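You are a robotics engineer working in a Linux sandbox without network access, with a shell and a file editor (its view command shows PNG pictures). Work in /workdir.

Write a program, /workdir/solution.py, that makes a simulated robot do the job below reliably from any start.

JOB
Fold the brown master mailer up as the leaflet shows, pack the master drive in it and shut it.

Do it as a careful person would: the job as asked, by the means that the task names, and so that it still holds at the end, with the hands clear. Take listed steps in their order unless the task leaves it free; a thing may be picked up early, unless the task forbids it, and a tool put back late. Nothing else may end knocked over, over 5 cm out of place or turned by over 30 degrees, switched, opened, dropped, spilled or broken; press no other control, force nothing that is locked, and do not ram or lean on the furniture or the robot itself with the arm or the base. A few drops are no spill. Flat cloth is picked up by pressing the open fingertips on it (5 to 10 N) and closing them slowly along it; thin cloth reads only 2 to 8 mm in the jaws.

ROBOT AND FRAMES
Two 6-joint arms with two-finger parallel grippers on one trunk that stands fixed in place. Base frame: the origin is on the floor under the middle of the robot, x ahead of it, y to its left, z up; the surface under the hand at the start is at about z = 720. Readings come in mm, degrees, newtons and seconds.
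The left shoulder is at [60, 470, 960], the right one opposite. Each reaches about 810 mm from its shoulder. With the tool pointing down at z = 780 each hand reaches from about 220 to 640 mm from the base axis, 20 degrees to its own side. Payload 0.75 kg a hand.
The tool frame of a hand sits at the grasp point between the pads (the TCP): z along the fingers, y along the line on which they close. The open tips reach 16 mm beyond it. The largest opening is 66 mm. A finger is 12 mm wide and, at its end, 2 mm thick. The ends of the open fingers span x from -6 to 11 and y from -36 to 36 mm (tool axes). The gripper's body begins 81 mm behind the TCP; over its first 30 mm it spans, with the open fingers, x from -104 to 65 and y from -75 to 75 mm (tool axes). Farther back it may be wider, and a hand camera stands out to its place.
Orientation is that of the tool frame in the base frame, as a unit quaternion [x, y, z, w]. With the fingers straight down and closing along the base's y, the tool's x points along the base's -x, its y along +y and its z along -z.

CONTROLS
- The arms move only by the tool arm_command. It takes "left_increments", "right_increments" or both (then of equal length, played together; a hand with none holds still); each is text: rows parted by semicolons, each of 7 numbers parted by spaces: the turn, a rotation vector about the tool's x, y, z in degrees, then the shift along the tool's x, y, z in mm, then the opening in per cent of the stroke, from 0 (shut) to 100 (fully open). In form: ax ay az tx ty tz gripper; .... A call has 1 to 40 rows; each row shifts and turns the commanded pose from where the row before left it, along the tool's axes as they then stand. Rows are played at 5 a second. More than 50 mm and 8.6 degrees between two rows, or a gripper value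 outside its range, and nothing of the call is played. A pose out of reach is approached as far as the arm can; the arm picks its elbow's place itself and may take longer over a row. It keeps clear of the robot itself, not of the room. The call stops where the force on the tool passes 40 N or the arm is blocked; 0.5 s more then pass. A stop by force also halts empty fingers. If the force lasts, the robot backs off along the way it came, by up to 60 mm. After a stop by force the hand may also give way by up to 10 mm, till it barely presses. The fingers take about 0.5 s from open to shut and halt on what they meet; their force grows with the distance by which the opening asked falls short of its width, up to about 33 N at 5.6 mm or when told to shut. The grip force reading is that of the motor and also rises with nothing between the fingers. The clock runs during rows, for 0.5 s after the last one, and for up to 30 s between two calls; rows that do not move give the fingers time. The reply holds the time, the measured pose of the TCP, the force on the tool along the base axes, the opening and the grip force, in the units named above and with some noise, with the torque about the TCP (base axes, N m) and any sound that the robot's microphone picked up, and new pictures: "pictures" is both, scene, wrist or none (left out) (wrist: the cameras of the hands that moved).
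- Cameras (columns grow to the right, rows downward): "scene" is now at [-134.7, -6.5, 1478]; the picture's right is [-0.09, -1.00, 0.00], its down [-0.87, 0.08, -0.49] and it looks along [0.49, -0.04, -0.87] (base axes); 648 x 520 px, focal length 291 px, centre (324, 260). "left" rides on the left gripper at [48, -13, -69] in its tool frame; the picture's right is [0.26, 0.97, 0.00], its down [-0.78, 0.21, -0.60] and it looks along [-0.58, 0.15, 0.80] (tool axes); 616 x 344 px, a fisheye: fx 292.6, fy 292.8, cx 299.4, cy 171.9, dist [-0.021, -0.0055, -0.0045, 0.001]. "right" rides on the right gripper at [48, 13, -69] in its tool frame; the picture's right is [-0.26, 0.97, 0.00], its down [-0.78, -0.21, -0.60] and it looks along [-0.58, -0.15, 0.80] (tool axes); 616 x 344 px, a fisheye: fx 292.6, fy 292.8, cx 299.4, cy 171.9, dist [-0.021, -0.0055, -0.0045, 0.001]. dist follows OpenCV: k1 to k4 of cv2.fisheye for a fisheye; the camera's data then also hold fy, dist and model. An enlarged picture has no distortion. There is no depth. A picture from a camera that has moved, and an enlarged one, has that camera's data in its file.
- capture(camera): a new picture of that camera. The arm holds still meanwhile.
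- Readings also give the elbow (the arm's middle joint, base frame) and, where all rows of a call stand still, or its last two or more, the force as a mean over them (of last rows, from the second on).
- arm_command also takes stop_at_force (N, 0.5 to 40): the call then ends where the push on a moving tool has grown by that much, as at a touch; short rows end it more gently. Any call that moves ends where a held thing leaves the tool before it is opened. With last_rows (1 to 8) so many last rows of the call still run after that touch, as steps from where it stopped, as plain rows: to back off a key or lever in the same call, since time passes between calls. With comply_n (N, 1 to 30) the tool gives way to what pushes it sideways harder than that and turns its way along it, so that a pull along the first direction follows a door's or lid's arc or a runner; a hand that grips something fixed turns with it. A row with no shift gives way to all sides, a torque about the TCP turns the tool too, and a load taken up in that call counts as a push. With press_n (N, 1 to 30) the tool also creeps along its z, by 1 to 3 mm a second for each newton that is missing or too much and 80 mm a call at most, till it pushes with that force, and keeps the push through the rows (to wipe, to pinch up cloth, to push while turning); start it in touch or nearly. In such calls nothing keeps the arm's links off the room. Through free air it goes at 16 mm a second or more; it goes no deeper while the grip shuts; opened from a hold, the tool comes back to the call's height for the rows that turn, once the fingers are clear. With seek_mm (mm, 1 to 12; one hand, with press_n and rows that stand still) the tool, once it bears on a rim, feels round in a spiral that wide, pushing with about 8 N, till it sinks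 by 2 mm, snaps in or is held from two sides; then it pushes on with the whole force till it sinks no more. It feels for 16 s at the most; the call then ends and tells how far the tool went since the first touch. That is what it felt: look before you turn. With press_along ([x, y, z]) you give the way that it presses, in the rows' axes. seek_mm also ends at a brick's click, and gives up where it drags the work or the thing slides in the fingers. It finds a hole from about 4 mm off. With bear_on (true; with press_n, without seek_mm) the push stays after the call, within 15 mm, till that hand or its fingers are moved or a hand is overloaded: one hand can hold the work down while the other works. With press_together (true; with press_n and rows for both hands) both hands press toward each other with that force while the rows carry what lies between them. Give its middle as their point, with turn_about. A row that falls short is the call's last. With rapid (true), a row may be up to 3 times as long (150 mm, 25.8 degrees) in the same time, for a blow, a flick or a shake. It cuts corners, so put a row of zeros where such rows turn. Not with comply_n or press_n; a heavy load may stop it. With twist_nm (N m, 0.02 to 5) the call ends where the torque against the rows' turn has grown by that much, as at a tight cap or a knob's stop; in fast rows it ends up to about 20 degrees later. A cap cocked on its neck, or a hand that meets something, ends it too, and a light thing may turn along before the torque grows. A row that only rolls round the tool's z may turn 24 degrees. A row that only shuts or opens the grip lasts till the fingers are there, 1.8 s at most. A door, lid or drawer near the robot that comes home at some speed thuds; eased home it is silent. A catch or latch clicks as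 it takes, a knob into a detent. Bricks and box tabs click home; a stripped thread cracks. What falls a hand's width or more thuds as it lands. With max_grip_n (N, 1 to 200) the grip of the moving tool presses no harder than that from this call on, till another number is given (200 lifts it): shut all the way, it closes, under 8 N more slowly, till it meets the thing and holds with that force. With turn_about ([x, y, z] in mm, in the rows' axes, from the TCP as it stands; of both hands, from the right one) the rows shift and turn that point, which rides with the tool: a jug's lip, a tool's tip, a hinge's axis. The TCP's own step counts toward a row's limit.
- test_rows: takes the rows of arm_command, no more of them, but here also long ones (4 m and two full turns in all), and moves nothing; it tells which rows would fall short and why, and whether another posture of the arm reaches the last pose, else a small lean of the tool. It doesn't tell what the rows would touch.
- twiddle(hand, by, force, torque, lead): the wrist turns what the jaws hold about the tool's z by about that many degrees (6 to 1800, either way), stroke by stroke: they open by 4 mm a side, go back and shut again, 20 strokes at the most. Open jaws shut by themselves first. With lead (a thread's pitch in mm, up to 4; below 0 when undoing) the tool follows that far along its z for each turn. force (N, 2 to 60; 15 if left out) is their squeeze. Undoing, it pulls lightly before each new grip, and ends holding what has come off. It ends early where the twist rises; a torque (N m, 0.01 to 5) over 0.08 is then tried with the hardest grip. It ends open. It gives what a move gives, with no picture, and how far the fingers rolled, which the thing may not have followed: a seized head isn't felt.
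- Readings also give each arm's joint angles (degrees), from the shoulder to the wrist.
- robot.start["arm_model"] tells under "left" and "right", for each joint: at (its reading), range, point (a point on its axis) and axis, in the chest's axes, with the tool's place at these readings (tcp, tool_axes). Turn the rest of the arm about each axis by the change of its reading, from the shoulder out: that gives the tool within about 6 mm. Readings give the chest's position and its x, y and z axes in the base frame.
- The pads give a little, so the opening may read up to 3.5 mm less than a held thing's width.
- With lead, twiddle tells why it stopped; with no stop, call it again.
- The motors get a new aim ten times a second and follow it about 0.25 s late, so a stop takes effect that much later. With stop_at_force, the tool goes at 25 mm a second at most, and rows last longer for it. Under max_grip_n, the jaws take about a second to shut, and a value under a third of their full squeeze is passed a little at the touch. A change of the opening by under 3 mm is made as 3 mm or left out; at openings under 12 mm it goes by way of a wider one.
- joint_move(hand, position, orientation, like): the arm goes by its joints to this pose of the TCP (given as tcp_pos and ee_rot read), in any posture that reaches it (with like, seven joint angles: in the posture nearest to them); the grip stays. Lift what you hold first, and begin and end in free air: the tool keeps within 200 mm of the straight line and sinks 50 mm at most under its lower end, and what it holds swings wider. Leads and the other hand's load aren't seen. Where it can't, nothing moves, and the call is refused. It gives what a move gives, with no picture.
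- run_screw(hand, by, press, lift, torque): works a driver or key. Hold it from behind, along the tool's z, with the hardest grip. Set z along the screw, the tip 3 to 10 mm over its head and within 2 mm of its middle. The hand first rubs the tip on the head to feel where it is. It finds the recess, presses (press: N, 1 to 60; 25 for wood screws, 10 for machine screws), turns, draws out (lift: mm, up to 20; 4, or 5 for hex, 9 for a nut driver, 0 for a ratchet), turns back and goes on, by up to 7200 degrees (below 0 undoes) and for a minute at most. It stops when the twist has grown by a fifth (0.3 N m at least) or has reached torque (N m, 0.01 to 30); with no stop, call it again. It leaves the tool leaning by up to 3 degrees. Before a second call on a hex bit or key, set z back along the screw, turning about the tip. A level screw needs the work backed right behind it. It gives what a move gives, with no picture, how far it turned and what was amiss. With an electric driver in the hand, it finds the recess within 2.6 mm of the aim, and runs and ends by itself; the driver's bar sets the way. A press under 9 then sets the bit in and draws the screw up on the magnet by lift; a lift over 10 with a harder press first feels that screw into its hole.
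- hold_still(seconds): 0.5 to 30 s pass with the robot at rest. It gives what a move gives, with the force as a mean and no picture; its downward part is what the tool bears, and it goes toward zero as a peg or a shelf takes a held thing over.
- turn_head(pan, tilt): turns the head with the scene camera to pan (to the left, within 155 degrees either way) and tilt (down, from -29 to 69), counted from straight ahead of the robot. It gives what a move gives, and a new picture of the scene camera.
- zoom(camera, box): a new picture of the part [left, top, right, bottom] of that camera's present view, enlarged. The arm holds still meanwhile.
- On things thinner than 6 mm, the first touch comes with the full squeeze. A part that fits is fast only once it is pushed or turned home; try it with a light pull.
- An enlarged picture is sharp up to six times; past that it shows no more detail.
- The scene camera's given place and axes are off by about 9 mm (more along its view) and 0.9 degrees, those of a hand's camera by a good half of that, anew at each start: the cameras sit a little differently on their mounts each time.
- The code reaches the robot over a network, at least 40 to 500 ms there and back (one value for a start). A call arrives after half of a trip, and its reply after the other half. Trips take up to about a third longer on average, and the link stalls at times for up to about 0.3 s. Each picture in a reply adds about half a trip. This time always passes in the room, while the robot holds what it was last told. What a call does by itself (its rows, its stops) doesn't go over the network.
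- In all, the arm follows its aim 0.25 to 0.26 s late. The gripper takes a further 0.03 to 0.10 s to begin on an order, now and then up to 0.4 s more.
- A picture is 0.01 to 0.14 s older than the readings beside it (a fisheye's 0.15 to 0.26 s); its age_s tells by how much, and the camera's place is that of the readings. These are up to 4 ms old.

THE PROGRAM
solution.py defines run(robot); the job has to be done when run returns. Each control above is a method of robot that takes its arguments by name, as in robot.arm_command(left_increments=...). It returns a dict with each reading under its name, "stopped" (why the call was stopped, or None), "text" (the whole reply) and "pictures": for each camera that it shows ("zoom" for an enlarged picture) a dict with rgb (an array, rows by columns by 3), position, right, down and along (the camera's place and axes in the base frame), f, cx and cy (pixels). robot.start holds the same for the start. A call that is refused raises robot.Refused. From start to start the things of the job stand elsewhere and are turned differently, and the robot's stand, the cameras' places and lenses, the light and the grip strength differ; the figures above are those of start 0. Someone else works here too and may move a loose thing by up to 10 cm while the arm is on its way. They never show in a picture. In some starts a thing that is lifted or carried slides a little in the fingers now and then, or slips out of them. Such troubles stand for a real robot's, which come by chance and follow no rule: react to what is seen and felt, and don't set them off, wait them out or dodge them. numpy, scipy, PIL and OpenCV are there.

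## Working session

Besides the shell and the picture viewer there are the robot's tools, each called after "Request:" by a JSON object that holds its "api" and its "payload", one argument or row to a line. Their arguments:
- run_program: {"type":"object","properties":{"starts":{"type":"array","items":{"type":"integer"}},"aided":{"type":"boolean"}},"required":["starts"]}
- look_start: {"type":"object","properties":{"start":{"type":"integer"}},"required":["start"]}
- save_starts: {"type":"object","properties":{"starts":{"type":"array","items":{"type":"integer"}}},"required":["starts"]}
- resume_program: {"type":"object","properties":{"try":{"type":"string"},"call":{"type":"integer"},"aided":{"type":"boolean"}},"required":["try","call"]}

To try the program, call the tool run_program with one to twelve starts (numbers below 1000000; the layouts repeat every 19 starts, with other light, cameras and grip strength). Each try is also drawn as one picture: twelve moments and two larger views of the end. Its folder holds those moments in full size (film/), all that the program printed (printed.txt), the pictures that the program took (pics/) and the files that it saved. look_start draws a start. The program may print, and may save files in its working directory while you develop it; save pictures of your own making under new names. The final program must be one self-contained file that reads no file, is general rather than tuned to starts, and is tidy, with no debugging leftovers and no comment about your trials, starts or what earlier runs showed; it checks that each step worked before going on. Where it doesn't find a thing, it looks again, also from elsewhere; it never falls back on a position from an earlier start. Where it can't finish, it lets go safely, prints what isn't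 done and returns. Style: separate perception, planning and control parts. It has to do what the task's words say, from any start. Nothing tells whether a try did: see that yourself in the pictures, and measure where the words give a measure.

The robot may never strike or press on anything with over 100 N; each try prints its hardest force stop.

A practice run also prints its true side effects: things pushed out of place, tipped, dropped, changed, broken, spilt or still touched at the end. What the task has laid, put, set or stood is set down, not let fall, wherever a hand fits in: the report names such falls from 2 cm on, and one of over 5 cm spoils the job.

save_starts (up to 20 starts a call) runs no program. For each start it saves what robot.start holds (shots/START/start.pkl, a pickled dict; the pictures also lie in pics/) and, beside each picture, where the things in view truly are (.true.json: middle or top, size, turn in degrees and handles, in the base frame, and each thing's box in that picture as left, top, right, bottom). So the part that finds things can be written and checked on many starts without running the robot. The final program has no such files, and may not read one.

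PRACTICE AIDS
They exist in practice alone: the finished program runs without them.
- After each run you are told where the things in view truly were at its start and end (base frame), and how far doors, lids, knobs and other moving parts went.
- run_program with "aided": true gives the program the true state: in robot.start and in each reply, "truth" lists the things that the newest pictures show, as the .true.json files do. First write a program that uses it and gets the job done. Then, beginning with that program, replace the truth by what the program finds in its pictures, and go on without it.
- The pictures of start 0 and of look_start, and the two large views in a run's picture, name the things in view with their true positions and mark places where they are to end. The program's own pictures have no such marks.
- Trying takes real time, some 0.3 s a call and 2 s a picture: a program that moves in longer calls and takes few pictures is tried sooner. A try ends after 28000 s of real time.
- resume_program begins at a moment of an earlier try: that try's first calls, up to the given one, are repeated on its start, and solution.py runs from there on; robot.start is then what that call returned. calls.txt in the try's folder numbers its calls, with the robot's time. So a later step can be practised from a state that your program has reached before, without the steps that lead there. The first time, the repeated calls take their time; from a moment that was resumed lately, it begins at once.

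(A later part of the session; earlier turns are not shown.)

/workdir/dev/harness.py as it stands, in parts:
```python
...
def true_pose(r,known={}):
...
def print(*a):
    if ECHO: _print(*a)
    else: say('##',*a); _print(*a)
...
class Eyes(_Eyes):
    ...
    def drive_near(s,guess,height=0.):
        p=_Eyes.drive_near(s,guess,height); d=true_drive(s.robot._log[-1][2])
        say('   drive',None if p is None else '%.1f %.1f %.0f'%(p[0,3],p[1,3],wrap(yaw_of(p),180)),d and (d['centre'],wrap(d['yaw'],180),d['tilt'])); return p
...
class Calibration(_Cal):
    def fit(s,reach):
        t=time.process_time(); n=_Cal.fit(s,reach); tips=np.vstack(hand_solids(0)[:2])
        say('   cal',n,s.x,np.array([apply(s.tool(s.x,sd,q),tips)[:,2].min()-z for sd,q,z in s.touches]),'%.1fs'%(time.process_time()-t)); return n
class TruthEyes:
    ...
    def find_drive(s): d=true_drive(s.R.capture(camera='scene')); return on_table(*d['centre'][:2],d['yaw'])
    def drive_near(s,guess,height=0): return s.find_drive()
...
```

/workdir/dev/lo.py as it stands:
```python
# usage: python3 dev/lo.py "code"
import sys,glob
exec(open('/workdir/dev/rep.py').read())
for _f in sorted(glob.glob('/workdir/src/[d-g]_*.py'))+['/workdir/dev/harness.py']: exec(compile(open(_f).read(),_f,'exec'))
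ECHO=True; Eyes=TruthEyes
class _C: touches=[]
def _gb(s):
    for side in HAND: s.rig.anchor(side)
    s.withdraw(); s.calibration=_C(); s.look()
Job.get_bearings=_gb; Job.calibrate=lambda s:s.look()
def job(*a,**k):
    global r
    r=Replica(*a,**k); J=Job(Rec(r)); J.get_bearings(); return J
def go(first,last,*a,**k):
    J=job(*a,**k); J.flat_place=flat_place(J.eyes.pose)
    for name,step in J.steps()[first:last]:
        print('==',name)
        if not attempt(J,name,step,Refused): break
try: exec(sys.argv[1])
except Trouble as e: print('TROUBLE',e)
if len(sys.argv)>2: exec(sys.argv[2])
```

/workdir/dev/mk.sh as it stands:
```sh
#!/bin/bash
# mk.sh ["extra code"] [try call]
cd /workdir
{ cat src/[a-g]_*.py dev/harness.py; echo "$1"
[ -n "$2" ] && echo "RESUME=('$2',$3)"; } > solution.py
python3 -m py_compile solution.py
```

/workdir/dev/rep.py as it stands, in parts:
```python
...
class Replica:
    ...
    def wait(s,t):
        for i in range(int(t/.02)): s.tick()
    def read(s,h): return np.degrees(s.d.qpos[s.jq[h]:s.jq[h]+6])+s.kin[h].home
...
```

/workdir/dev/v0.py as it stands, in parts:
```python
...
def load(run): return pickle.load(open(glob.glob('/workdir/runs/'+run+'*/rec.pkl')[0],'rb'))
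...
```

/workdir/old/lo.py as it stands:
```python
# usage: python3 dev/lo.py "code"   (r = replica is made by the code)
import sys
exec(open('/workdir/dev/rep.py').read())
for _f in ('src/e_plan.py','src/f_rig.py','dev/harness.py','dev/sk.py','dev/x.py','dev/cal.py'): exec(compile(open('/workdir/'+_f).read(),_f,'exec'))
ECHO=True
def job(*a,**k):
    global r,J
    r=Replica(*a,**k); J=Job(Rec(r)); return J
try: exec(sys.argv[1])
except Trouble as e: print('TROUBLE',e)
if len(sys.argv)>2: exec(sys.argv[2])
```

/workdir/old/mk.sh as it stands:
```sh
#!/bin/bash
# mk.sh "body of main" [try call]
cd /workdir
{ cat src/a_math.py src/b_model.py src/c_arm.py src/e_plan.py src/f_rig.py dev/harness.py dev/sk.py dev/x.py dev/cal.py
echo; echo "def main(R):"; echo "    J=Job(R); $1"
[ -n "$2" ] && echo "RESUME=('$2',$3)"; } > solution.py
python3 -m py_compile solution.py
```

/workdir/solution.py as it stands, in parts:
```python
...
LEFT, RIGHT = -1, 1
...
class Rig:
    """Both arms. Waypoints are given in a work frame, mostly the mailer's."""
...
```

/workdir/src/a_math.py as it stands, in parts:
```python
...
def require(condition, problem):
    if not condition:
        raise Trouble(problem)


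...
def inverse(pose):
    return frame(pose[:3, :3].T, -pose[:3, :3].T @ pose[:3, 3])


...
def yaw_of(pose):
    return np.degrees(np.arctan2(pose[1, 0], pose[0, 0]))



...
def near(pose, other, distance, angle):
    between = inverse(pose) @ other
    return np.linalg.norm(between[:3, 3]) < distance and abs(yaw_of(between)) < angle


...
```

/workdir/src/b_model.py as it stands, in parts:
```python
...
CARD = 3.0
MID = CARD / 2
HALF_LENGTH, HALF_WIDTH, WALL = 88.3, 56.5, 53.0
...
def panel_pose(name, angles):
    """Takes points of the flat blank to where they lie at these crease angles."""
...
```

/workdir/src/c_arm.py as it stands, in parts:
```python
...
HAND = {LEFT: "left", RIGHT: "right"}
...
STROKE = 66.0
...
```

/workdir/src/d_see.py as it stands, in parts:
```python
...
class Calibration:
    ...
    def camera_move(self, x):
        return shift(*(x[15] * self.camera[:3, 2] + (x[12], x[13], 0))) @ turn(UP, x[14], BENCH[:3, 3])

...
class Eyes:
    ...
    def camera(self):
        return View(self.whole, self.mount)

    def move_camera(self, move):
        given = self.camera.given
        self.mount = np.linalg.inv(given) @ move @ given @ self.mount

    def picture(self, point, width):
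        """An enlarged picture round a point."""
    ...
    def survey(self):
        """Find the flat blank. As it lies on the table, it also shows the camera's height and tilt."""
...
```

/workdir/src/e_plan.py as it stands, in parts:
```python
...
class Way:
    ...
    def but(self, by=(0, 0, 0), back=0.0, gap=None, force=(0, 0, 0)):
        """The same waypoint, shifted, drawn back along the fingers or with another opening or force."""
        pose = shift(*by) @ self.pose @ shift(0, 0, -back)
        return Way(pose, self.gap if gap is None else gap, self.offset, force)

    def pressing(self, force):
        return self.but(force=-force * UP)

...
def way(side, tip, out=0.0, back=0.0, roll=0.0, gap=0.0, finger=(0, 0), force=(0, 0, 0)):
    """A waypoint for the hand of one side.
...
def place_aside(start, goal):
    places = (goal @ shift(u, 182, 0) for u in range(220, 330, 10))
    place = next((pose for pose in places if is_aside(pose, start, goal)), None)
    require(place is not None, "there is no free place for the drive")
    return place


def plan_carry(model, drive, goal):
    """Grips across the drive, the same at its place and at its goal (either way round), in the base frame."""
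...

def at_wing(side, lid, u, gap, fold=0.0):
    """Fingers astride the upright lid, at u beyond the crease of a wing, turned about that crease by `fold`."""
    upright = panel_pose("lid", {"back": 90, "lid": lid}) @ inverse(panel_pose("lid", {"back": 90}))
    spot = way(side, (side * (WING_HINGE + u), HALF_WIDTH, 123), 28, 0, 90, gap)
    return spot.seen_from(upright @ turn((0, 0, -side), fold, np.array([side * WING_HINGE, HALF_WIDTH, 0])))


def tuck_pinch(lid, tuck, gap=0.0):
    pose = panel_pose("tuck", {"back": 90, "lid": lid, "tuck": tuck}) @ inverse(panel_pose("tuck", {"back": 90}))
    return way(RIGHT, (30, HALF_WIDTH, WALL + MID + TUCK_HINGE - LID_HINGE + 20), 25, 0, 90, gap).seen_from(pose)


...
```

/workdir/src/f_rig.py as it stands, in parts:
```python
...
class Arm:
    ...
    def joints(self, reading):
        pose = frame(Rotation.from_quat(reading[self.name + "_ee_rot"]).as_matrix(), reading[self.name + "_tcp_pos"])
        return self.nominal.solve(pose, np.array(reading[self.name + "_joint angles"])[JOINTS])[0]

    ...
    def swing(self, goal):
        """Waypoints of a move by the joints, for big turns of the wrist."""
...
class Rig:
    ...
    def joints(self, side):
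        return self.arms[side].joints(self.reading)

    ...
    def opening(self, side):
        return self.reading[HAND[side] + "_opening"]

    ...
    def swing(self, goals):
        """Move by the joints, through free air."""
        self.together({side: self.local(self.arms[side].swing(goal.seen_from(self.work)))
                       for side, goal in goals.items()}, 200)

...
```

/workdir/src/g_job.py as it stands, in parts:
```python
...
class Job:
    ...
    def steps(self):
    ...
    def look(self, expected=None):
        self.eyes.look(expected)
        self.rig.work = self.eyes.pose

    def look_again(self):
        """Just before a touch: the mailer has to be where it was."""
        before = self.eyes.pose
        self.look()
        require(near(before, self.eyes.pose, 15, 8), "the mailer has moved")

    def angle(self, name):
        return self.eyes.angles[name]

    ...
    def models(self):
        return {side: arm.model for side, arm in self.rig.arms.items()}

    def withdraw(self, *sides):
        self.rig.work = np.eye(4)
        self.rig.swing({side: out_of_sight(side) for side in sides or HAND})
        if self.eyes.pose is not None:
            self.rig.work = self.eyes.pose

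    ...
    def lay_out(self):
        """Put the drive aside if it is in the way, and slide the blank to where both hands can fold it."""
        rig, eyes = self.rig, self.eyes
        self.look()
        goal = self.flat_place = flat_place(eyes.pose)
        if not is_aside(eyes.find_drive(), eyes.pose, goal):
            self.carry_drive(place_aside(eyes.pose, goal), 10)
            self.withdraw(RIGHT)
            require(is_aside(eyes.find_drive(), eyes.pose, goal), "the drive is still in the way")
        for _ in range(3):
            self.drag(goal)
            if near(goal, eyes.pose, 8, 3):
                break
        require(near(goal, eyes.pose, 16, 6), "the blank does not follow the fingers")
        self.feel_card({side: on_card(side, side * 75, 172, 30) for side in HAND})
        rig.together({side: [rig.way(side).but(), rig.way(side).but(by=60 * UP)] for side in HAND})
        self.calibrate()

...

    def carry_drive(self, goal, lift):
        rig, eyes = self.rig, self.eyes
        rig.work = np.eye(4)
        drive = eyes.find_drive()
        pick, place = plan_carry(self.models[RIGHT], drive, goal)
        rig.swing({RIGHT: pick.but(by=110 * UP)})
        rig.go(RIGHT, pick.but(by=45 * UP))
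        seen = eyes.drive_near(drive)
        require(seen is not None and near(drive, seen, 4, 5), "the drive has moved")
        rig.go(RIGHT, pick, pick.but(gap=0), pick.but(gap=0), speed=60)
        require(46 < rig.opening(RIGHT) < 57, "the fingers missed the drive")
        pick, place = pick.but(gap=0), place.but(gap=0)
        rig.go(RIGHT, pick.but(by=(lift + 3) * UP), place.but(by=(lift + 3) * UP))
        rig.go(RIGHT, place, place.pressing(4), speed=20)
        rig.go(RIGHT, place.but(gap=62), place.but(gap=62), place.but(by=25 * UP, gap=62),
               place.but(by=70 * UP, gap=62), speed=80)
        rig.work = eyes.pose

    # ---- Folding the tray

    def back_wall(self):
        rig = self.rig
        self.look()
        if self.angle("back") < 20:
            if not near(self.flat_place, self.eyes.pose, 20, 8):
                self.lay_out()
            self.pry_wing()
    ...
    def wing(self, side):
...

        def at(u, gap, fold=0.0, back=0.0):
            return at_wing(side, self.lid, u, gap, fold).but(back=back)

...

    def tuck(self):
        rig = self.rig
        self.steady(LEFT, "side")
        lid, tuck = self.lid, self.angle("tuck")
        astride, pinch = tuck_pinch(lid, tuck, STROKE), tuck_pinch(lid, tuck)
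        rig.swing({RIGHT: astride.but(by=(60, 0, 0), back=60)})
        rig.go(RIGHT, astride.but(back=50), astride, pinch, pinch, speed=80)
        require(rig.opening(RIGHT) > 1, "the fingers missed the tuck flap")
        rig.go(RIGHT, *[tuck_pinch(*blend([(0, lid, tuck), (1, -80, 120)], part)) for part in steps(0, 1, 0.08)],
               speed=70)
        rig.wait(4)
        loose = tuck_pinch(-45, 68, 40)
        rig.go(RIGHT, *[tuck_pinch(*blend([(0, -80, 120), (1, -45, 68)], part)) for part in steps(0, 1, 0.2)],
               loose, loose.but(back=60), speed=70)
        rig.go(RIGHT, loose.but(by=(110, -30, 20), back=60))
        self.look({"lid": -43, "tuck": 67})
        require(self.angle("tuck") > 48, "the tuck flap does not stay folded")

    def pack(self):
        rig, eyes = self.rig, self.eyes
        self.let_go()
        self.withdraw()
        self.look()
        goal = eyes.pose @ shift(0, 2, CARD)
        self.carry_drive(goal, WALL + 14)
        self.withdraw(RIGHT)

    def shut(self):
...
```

```bash
cd /workdir; python3 - <<'E'
p='src/e_plan.py'; s=open(p).read()
s=s.replace("def at_wing(side, lid, u, gap, fold=0.0):","def at_wing(side, angles, u, gap, fold=0.0):")
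s=s.replace('upright = panel_pose("lid", {"back": 90, "lid": lid}) @','upright = panel_pose("lid", angles) @')
open(p,'w').write(s)
p='src/g_job.py'; s=open(p).read()
a=s.index("        def at(u, gap, fold=0.0, back=0.0):"); b=s.index("    def tuck(self):")
s=s[:a]+'''        name = "wing", side

        def at(u, gap, fold=0.0, back=0.0):
            return at_wing(side, self.eyes.angles, u, gap, fold).but(back=back)

        rig.swing({side: at(50, STROKE, back=60)})
        start = self.angle(name)
        if start < 46:
            rig.go(side, at(22, STROKE, start, 40), at(22, STROKE, start), at(22, 0, start), at(22, 0, start), speed=90)
            require(rig.opening(side) > 1, "the fingers missed the wing")
            rig.go(side, *[at(22, 0, angle) for angle in steps(start, 108, 8)], *[at(22, 0, 108)] * 8, speed=90)
            rig.go(side, *[at(22, 0, angle) for angle in steps(108, 60, 10)], at(22, 30, 60), at(22, 30, 60, 50),
                   at(55, 56, back=60))
            self.look({name: 57})
        rig.go(side, at(45, 56))
        rig.go(side, at(10, 56), at(-14, 56), at(-22, 46), at(-24, 24), at(-24, 0), at(-24, 0), speed=40)
        rig.wait(2)
        rig.go(side, at(-24, STROKE), at(-24, STROKE), at(10, STROKE), at(55, STROKE, back=30), speed=60)
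        self.look({name: 100})
        require(self.angle(name) > 80, "the wing does not stay folded")

'''+s[b:]
s=s.replace("            self.look()\n\n        name = \"wing\", side\n","            self.look()\n        name = \"wing\", side\n")
open(p,'w').write(s)
E
cat >> dev/lo.py <<'E'
E
sed -i 's/^try: exec(sys.argv\[1\])/TRAY={"front":90,"back":88,"lid":-6,**{(k,s):90 for k in ("front ear","back ear","outer","top","inner") for s in (-1,1)}}\ntry: exec(sys.argv[1])/' dev/lo.py
time python3 dev/lo.py "go(8,None,0,err=0,pose=(376,40,-90),drive=(492,-198,-90),ang=TRAY)" > /tmp/o.txt; grep -v capt /tmp/o.txt | cut -c1-190 | grep -v "^[0-9]* [0-9]* [a-z_]* |[^|]*o[-0-9]* $"
```

```text
1 2 join (376 40 -90) F=90 B=88 lid=-6 lbe=90 lfe=90 lo=90 lt=90 li=90 rbe=90 rfe=90 ro=90 rt=90 ri=90 
2 3 join 
3 6 withdraw |l -280 -66 240 e 0 0 0 F 0 0 0 o66 |r 300 -66 240 e 0 0 0 F 0 0 0 o66 
== folding the left wing
5 10 steady |l -190 -30 130 e 0 0 -0 F 0 0 0 o-1 |r 90 -67 112 e 0 0 -0 F 0 0 0 o40 
7 14 steady (374 40 -90) |r 42 -56 32 e 1 -1 -2 F -4 0 -12 o3 R.f+/front:6 R.f-/front:6
9 19 wing (375 40 -90) |l -156 74 175 e 0 0 -0 F 0 0 0 o66 
10 22 wing |l -99 67 122 e 0 0 -0 F -1 0 0 o3 L.f+/l wing:6 L.f-/l wing:5
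11 30 wing lw=108 |l -70 47 125 e 0 0 -0 F 1 0 1 o3 L.f-/l wing:10
12 36 wing lw=60 |l -161 75 175 e 0 0 -0 F 0 0 0 o56 
15 41 wing (378 38 -92) B=85 lid=-3 lw=180 |l -68 72 126 e -11 7 3 F 8 3 -8 o3 R.f+/front:20 R.f-/front:17 L.f-/l wing:20 L.f+/lid:10 L.f+/tuck:4 L.f+/l wing:7 L.f-/lid:21
16 43 hold 
17 46 wing (377 39 -91) B=90 lid=-6 lw=104 |l -149 70 148 e 0 0 0 F 0 0 0 o66 
== folding the right wing
20 56 steady |l -145 -41 125 e 0 0 -0 F 0 0 0 o40 |r 190 -30 130 e 0 0 0 F 0 0 0 o-1 
22 59 steady (378 39 -91) |l -85 -5 37 e 0 0 -0 F 3 2 -6 o9 L.f+/l outer:17 L.f-/l inner:17
24 60 slide (362 30 -90) |l -85 -5 37 e 0 0 -0 F 0 0 -0 o9 
28 70 wing |r 99 64 122 e 0 0 -0 F -2 0 -2 o3 R.f+/r wing:6 R.f-/r wing:6
29 78 wing (361 29 -90) B=88 lid=-4 lw=103 rw=108 |r 70 45 125 e 1 1 1 F -2 -1 -1 o3 
30 84 wing (362 29 -90) rw=60 |r 160 69 175 e 0 0 -0 F 0 0 0 o56 
33 89 wing (365 32 -88 t1) B=85 lid=-1 rw=180 |r 65 69 127 e 8 7 4 F -5 1 -3 o3 R.f+/r wing:18 R.f-/tuck:8 R.f-/lid:8 R.f-/r wing:4 R.f+/lid:19
34 91 hold (365 32 -89 t1) 
35 94 wing (364 31 -89) B=87 rw=105 |r 149 65 149 e 0 0 0 F 0 0 0 o66 
== folding the tuck flap
38 99 tuck (363 30 -89) |r 29 65 183 e 0 0 -1 F -1 0 -5 o3 R.f+/tuck:10 R.f-/tuck:12
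39 102 tuck (367 31 -87 t1) B=84 lid=-60 tuck=102 |r 29 152 114 e -6 4 26 F -11 11 -27 o4 R.f+/tuck:79 L.f+/l outer:33 R.f+/r wing:51
40 106 hold (367 30 -87 t1) 
41 110 tuck (364 30 -89) lid=-33 tuck=58 |r 55 105 201 e 0 0 0 F 0 0 0 o40 R.f-/tuck:19
42 111 tuck (363 30 -89) |r 165 76 221 e 0 0 0 F 0 0 0 o40 
== packing the drive
45 118 withdraw lw=101 rw=103 |l -291 -50 240 e 0 0 -0 F 0 0 0 o66 |r 289 -57 240 e 0 0 0 F 0 0 0 o66 
51 126 carry_drive |r 230 126 7 e 0 0 1 F -2 3 -6 o54 R.f+/drive:6 R.f-/drive:8
52 129 carry_drive (323 134 -74) B=86 lid=-30 |r 111 10 77 e -1 -2 -2 F 0 0 1 o54 
53 132 carry_drive (322 137 -73) lid=-32 rw=100 |r 106 15 62 e -10 6 53 F -2 2 -10 o54 force R.f+/drive:28 R.f-/drive:15
54 134 join tuck=56 
packing the drive: a move was stopped (force)
57 141 free_hands (321 138 -73) |r 119 12 110 e 0 0 0 F 0 0 0 o66 
58 144 free_hands (321 139 -73) |r 138 70 170 e 1 0 -0 F 0 0 0 o66 
59 148 withdraw (320 139 -73) |l -176 43 240 e 0 0 -0 F 0 0 0 o66 |r 379 -126 240 e 0 0 0 F 0 0 0 o66 
60 149 withdraw |l -176 43 240 e 0 0 -0 F 0 0 0 o66 |r 379 -126 240 e 0 0 0 F 0 0 0 o66 
63 156 carry_drive (319 139 -73) |r 121 13 125 e 0 0 -0 F 0 0 0 o66 
64 157 carry_drive (319 140 -73) |r 121 13 60 e 0 -1 -0 F 0 0 0 o66 
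66 159 carry_drive (318 141 -73) lid=-30 |r 122 17 22 e -1 3 7 F -4 3 -8 o63 R.f+/drive:30 R.f-/drive:30
packing the drive: the fingers missed the drive
67 162 free_hands (317 142 -73) |l -185 48 288 e 0 0 0 F 0 0 0 o66 
68 164 free_hands (317 144 -73) |l -201 -9 348 e 0 0 0 F 0 0 0 o66 
69 167 free_hands (316 144 -73) tuck=55 |r 146 -1 59 e 0 0 -0 F 0 0 0 o66 
71 176 withdraw (315 145 -73) lw=100 |l -169 46 239 e 0 0 -1 F 0 0 0 o66 |r 385 -124 240 e 0 0 0 F 0 0 0 o66 
72 177 withdraw |l -169 46 239 e 0 0 -1 F 0 0 0 o66 |r 385 -124 240 e 0 0 0 F 0 0 0 o66 
76 185 carry_drive (314 146 -73) |r 132 9 60 e 0 -1 -0 F 0 0 0 o66 
78 188 carry_drive (314 147 -73) |r 132 13 22 e -1 3 7 F -3 2 -7 o62 R.f+/drive:31 R.f-/drive:31
packing the drive: the fingers missed the drive
80 192 free_hands (314 148 -73) |l -196 -6 348 e 0 0 0 F 0 0 0 o66 
81 195 free_hands (312 153 -73) |r 159 -5 59 e 0 0 -0 F 0 0 0 o66 
83 205 withdraw |l -161 46 239 e 0 0 -1 F 0 0 0 o66 |r 394 -122 240 e 0 0 0 F 0 0 0 o66 
real	0m50.937s
user	0m49.507s
sys	0m0.235s
```

```bash
cd /workdir; python3 - <<'E'
p='src/e_plan.py'; s=open(p).read()
s=s.replace("way(RIGHT, (30, HALF_WIDTH, WALL + MID","way(RIGHT, (12, HALF_WIDTH, WALL + MID")
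open(p,'w').write(s)
p='src/g_job.py'; s=open(p).read()
a=s.index("    def carry_drive("); b=s.index("    # ---- Folding the tray")
s=s[:a]+'''    def carry_drive(self, goal, route=()):
        """Carry the drive to a goal, low over the table; `route` holds the shifts from the goal to pass on the way."""
        rig, eyes = self.rig, self.eyes
        rig.work = np.eye(4)
        drive = eyes.find_drive()
        pick, place = plan_carry(self.models[RIGHT], drive, goal)
        rig.swing({RIGHT: pick.but(by=110 * UP)})
        rig.go(RIGHT, pick.but(by=45 * UP))
        seen = eyes.drive_near(drive)
        require(seen is not None and near(drive, seen, 4, 5), "the drive has moved")
        rig.go(RIGHT, pick, pick.but(gap=0), pick.but(gap=0), speed=60)
        require(46 < rig.opening(RIGHT) < 57, "the fingers missed the drive")
        pick, place = pick.but(gap=0), place.but(gap=0)
        rig.go(RIGHT, pick.but(by=14 * UP), *[place.but(by=goal[:3, :3] @ by) for by in route], place.but(by=14 * UP),
               speed=100)
        rig.go(RIGHT, place, place.pressing(4), speed=20)
        rig.go(RIGHT, place.but(gap=61), place.but(gap=61), place.but(by=25 * UP, gap=61),
               place.but(by=62 * UP, gap=50), speed=80)
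        rig.work = eyes.pose

'''+s[b:]
s=s.replace("self.carry_drive(place_aside(eyes.pose, goal), 10)","self.carry_drive(place_aside(eyes.pose, goal))")
s=s.replace('''        self.carry_drive(goal, WALL + 14)
        self.withdraw(RIGHT)
''','''        self.carry_drive(goal, [(160, -6, 14), (160, -6, WALL + 10), (0, -6, WALL + 10), (0, 0, WALL - 5)])
        rig.go(RIGHT, way(RIGHT, (0, -20, 110), 25, 0, 90), way(RIGHT, (170, -20, 130), 30, 0, 90))
        eyes.drive_near(goal, CARD)
''')
open(p,'w').write(s)
E
time python3 dev/lo.py "go(10,None,0,err=0,pose=(362,30,-90),drive=(492,-198,-90),ang={**TRAY,('wing',1):104,('wing',-1):104})" > /tmp/o.txt; grep -v capt /tmp/o.txt | cut -c1-190 | grep -v "^[0-9]* [0-9]* [a-z_]* |[^|]*o[-0-9]* $" | head -40
```

```text
1 2 join (362 30 -90) F=90 B=88 lid=-6 lbe=90 lfe=90 lo=90 lt=90 li=90 lw=104 rbe=90 rfe=90 ro=90 rt=90 ri=90 rw=104 
2 3 join 
3 6 withdraw |l -290 -52 240 e 0 0 0 F 0 0 0 o66 |r 290 -52 240 e 0 0 0 F 0 0 0 o66 
== folding the tuck flap
5 10 steady |l -145 -41 125 e 0 0 -0 F 0 0 0 o40 |r 190 -30 130 e 0 0 -0 F 0 0 0 o-1 
7 14 steady |l -85 -5 37 e 0 0 -0 F 0 -2 -5 o9 L.f+/l outer:17 L.f-/l inner:17
9 19 tuck (363 29 -90) |r 96 82 237 e 0 0 -0 F 0 0 0 o66 
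10 22 tuck |r 11 74 182 e 0 0 -0 F 0 0 -6 o3 R.f+/tuck:6 R.f-/tuck:6
11 26 tuck B=85 lid=-70 tuck=116 |r 10 155 97 e -1 3 8 F -3 -2 -4 o2 R.f+/tuck:20 R.f-/tuck:17
12 30 hold (362 29 -90) 
13 33 tuck (362 28 -90) lid=-39 tuck=66 |r 36 105 201 e 0 0 0 F 0 0 0 o40 
== packing the drive
17 44 withdraw |l -291 -53 240 e 0 0 0 F 0 0 0 o66 |r 289 -52 240 e 0 0 0 F 0 0 0 o66 
23 52 carry_drive |r 226 130 7 e 0 0 1 F -2 3 -5 o54 R.f+/drive:9 R.f-/drive:15
24 57 carry_drive tuck=65 |r 2 2 20 e 2 0 -3 F 0 0 1 o54 
25 59 carry_drive lid=-37 |r 1 2 10 e 1 0 1 F -5 3 -10 o54 
26 62 carry_drive (362 29 -90) |r 1 3 71 e 0 1 -0 F 0 0 0 o50 
== shutting the lid
30 66 shut lid=-35 |r 134 95 180 e 1 1 -0 F 0 0 0 o-1 
32 75 shut (362 30 -91) B=91 lid=56 tuck=74 |r 1 -55 103 e -2 -5 1 F 0 2 -2 o58 R.f+/tuck:5
33 80 shut (363 30 -91) |l -169 69 90 e 0 0 -0 F 0 0 0 o-1 
36 85 shut (363 30 -90) lid=55 |l 0 71 5 e -1 3 2 F 2 0 -18 o-1 L.f-/back:1 L.f+/table:17
37 89 shut (366 28 -88) lid=77 tuck=104 |r 0 -53 54 e 3 -3 -5 F -3 5 -2 o45 R.f+/tuck:8
38 93 shut (354 29 -88) F=85 lid=92 tuck=87 |r 3 0 56 e 4 -1 -3 F -5 4 -14 o66 R.f-/lid:14
39 97 hold (351 30 -88) B=86 lid=97 tuck=82 
40 99 shut B=88 lid=95 tuck=84 |r 1 6 64 e 1 2 0 F 0 0 0 o66 
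41 103 shut (350 30 -88) |l -168 88 113 e -1 0 -0 F 0 0 0 o-1 |r 170 -2 148 e 0 0 0 F 0 0 0 o66 
42 108 hold (349 30 -88) 
real	0m27.900s
user	0m27.132s
sys	0m0.173s
```

```bash
cd /workdir; cat > /tmp/t1.py <<'E'
import pickle,glob,sys,time
for f in sorted(glob.glob('/workdir/src/[a-g]_*.py'))+['/workdir/dev/harness.py']: exec(compile(open(f).read(),f,'exec'))
ECHO=True
for n in (8,9,12,14):
    L=pickle.load(open('/workdir/runs/038_start%d/rec.pkl'%n,'rb')); Z=[]; last=L[0][2]
    for nm,k,r in L:
        if 'left_ee_rot' in r: last=r
        if nm=='zoom': Z.append({**last,**r})
    class R:
        start=L[0][2]; _log=L[:1]; P=true_pose(L[0][2]); A={}; q=[]
        def turn_head(**k): return [r for nm,k,r in L if nm=='turn_head'][0]
        def zoom(**k): z=R.q.pop(0); rig.reading=z; return z
    rig=Rig(R); rig.reading=Z[0]; E=Eyes(R,rig.solids); E.turn_head(4,47); R.q=Z[:2]; t=time.time(); E.survey(); print(n,'survey',(inverse(R.P)@E.pose)[:2,3],yaw_of(inverse(R.P)@E.pose),time.time()-t)
    C=Calibration({s:a.nominal for s,a in rig.arms.items()},E.camera.pose)
    for z in Z[2:10]:
        R.q=[z]; v=E.picture(np.array([380,30,780.]),430); C.sights+=[(s,rig.joints(s),v) for s in HAND]
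    C.fit(26); C.fit(7); E.move_camera(C.camera_move(C.x)); R.q=[Z[1],Z[0],Z[1]]; E.look(); R.q=[Z[0],Z[0]]; E.find_drive()
E
python3 /tmp/t1.py
```

```text
8 survey [-2.6  7.6] -0.47077195866805166 0.42693018913269043
   cal 10 [-0.6  0.1 -0.1  1.2 -1.  -1.1 -0.2 -0.2 -0.1  1.2 -1.2  2.5  1.3 -5.5  0.5 -3.7] [] 2.0s
   cal 11 [-0.5  0.1 -0.1  1.  -1.  -0.8 -0.3 -0.2  0.   1.5 -1.2  2.3  0.6 -6.   0.5 -4.2] [] 1.9s
   see 0 sh 0.92 d(1.9 4.0 0.0)  0.2s
   drive 414.2 -188.6 -9 ([410.0, -192.0, 730.0], -6.0, 0)
9 survey [12.8  9.6] 0.4819854146685892 0.49933624267578125
   cal 11 [-0.7  0.1 -0.   3.8 -2.  -8.1 -1.6 -0.   0.4  1.3  0.8  6.2  0.9  6.6 -1.5  1.7] [] 2.2s
   cal 10 [-0.7  0.2  0.4  3.4 -2.2 -7.8 -1.4  0.1  0.4  1.3  0.8  6.2 -2.4  8.  -1.   2. ] [] 1.9s
   see 0 sh 0.98 d(5.9 2.8 -0.5)  0.2s
   drive 473.2 -154.9 -15 ([472.0, -147.0, 730.0], -13.0, 0)
12 survey [ 1.9 -2.8] 0.47776988907590684 0.4848487377166748
   cal 12 [-1.  -0.3  0.1  0.6  0.8 -3.6  0.   0.4 -0.7  1.6 -1.4 -1.8  7.3  4.9  0.2 -3.2] [] 1.9s
   cal 13 [-1.  -0.3  0.2  0.5  0.8 -3.6  0.   0.4 -0.8  1.6 -1.4 -1.8  7.3  5.   0.3 -3.5] [] 1.7s
   see 0 sh 0.92 d(-2.7 3.6 0.7)  0.2s
   drive 520.9 -168.8 -52 ([510.0, -174.0, 730.0], -57.0, 0)
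14 survey [-10.1   8.3] 0.1164590904622848 0.6473193168640137
   cal 11 [ -0.6  -0.3   0.2   2.1  -0.7   0.9  -0.1  -0.   -0.2   0.1   0.7  -4.1  -3.4 -10.9  -0.3  -2.7] [] 2.0s
   cal 13 [-0.8 -0.2  0.4  1.9 -0.7  0.7 -0.   0.1 -0.4 -0.1  0.7 -3.7 -3.9 -9.5 -0.1 -3.1] [] 1.9s
   see 0 sh 0.95 d(-1.0 2.7 0.1)  0.1s
   drive 309.5 -278.7 -85 ([306.0, -287.0, 730.0], -85.0, 0)
```

```bash
cd /workdir; dev/mk.sh
```

```text
(no output)
```

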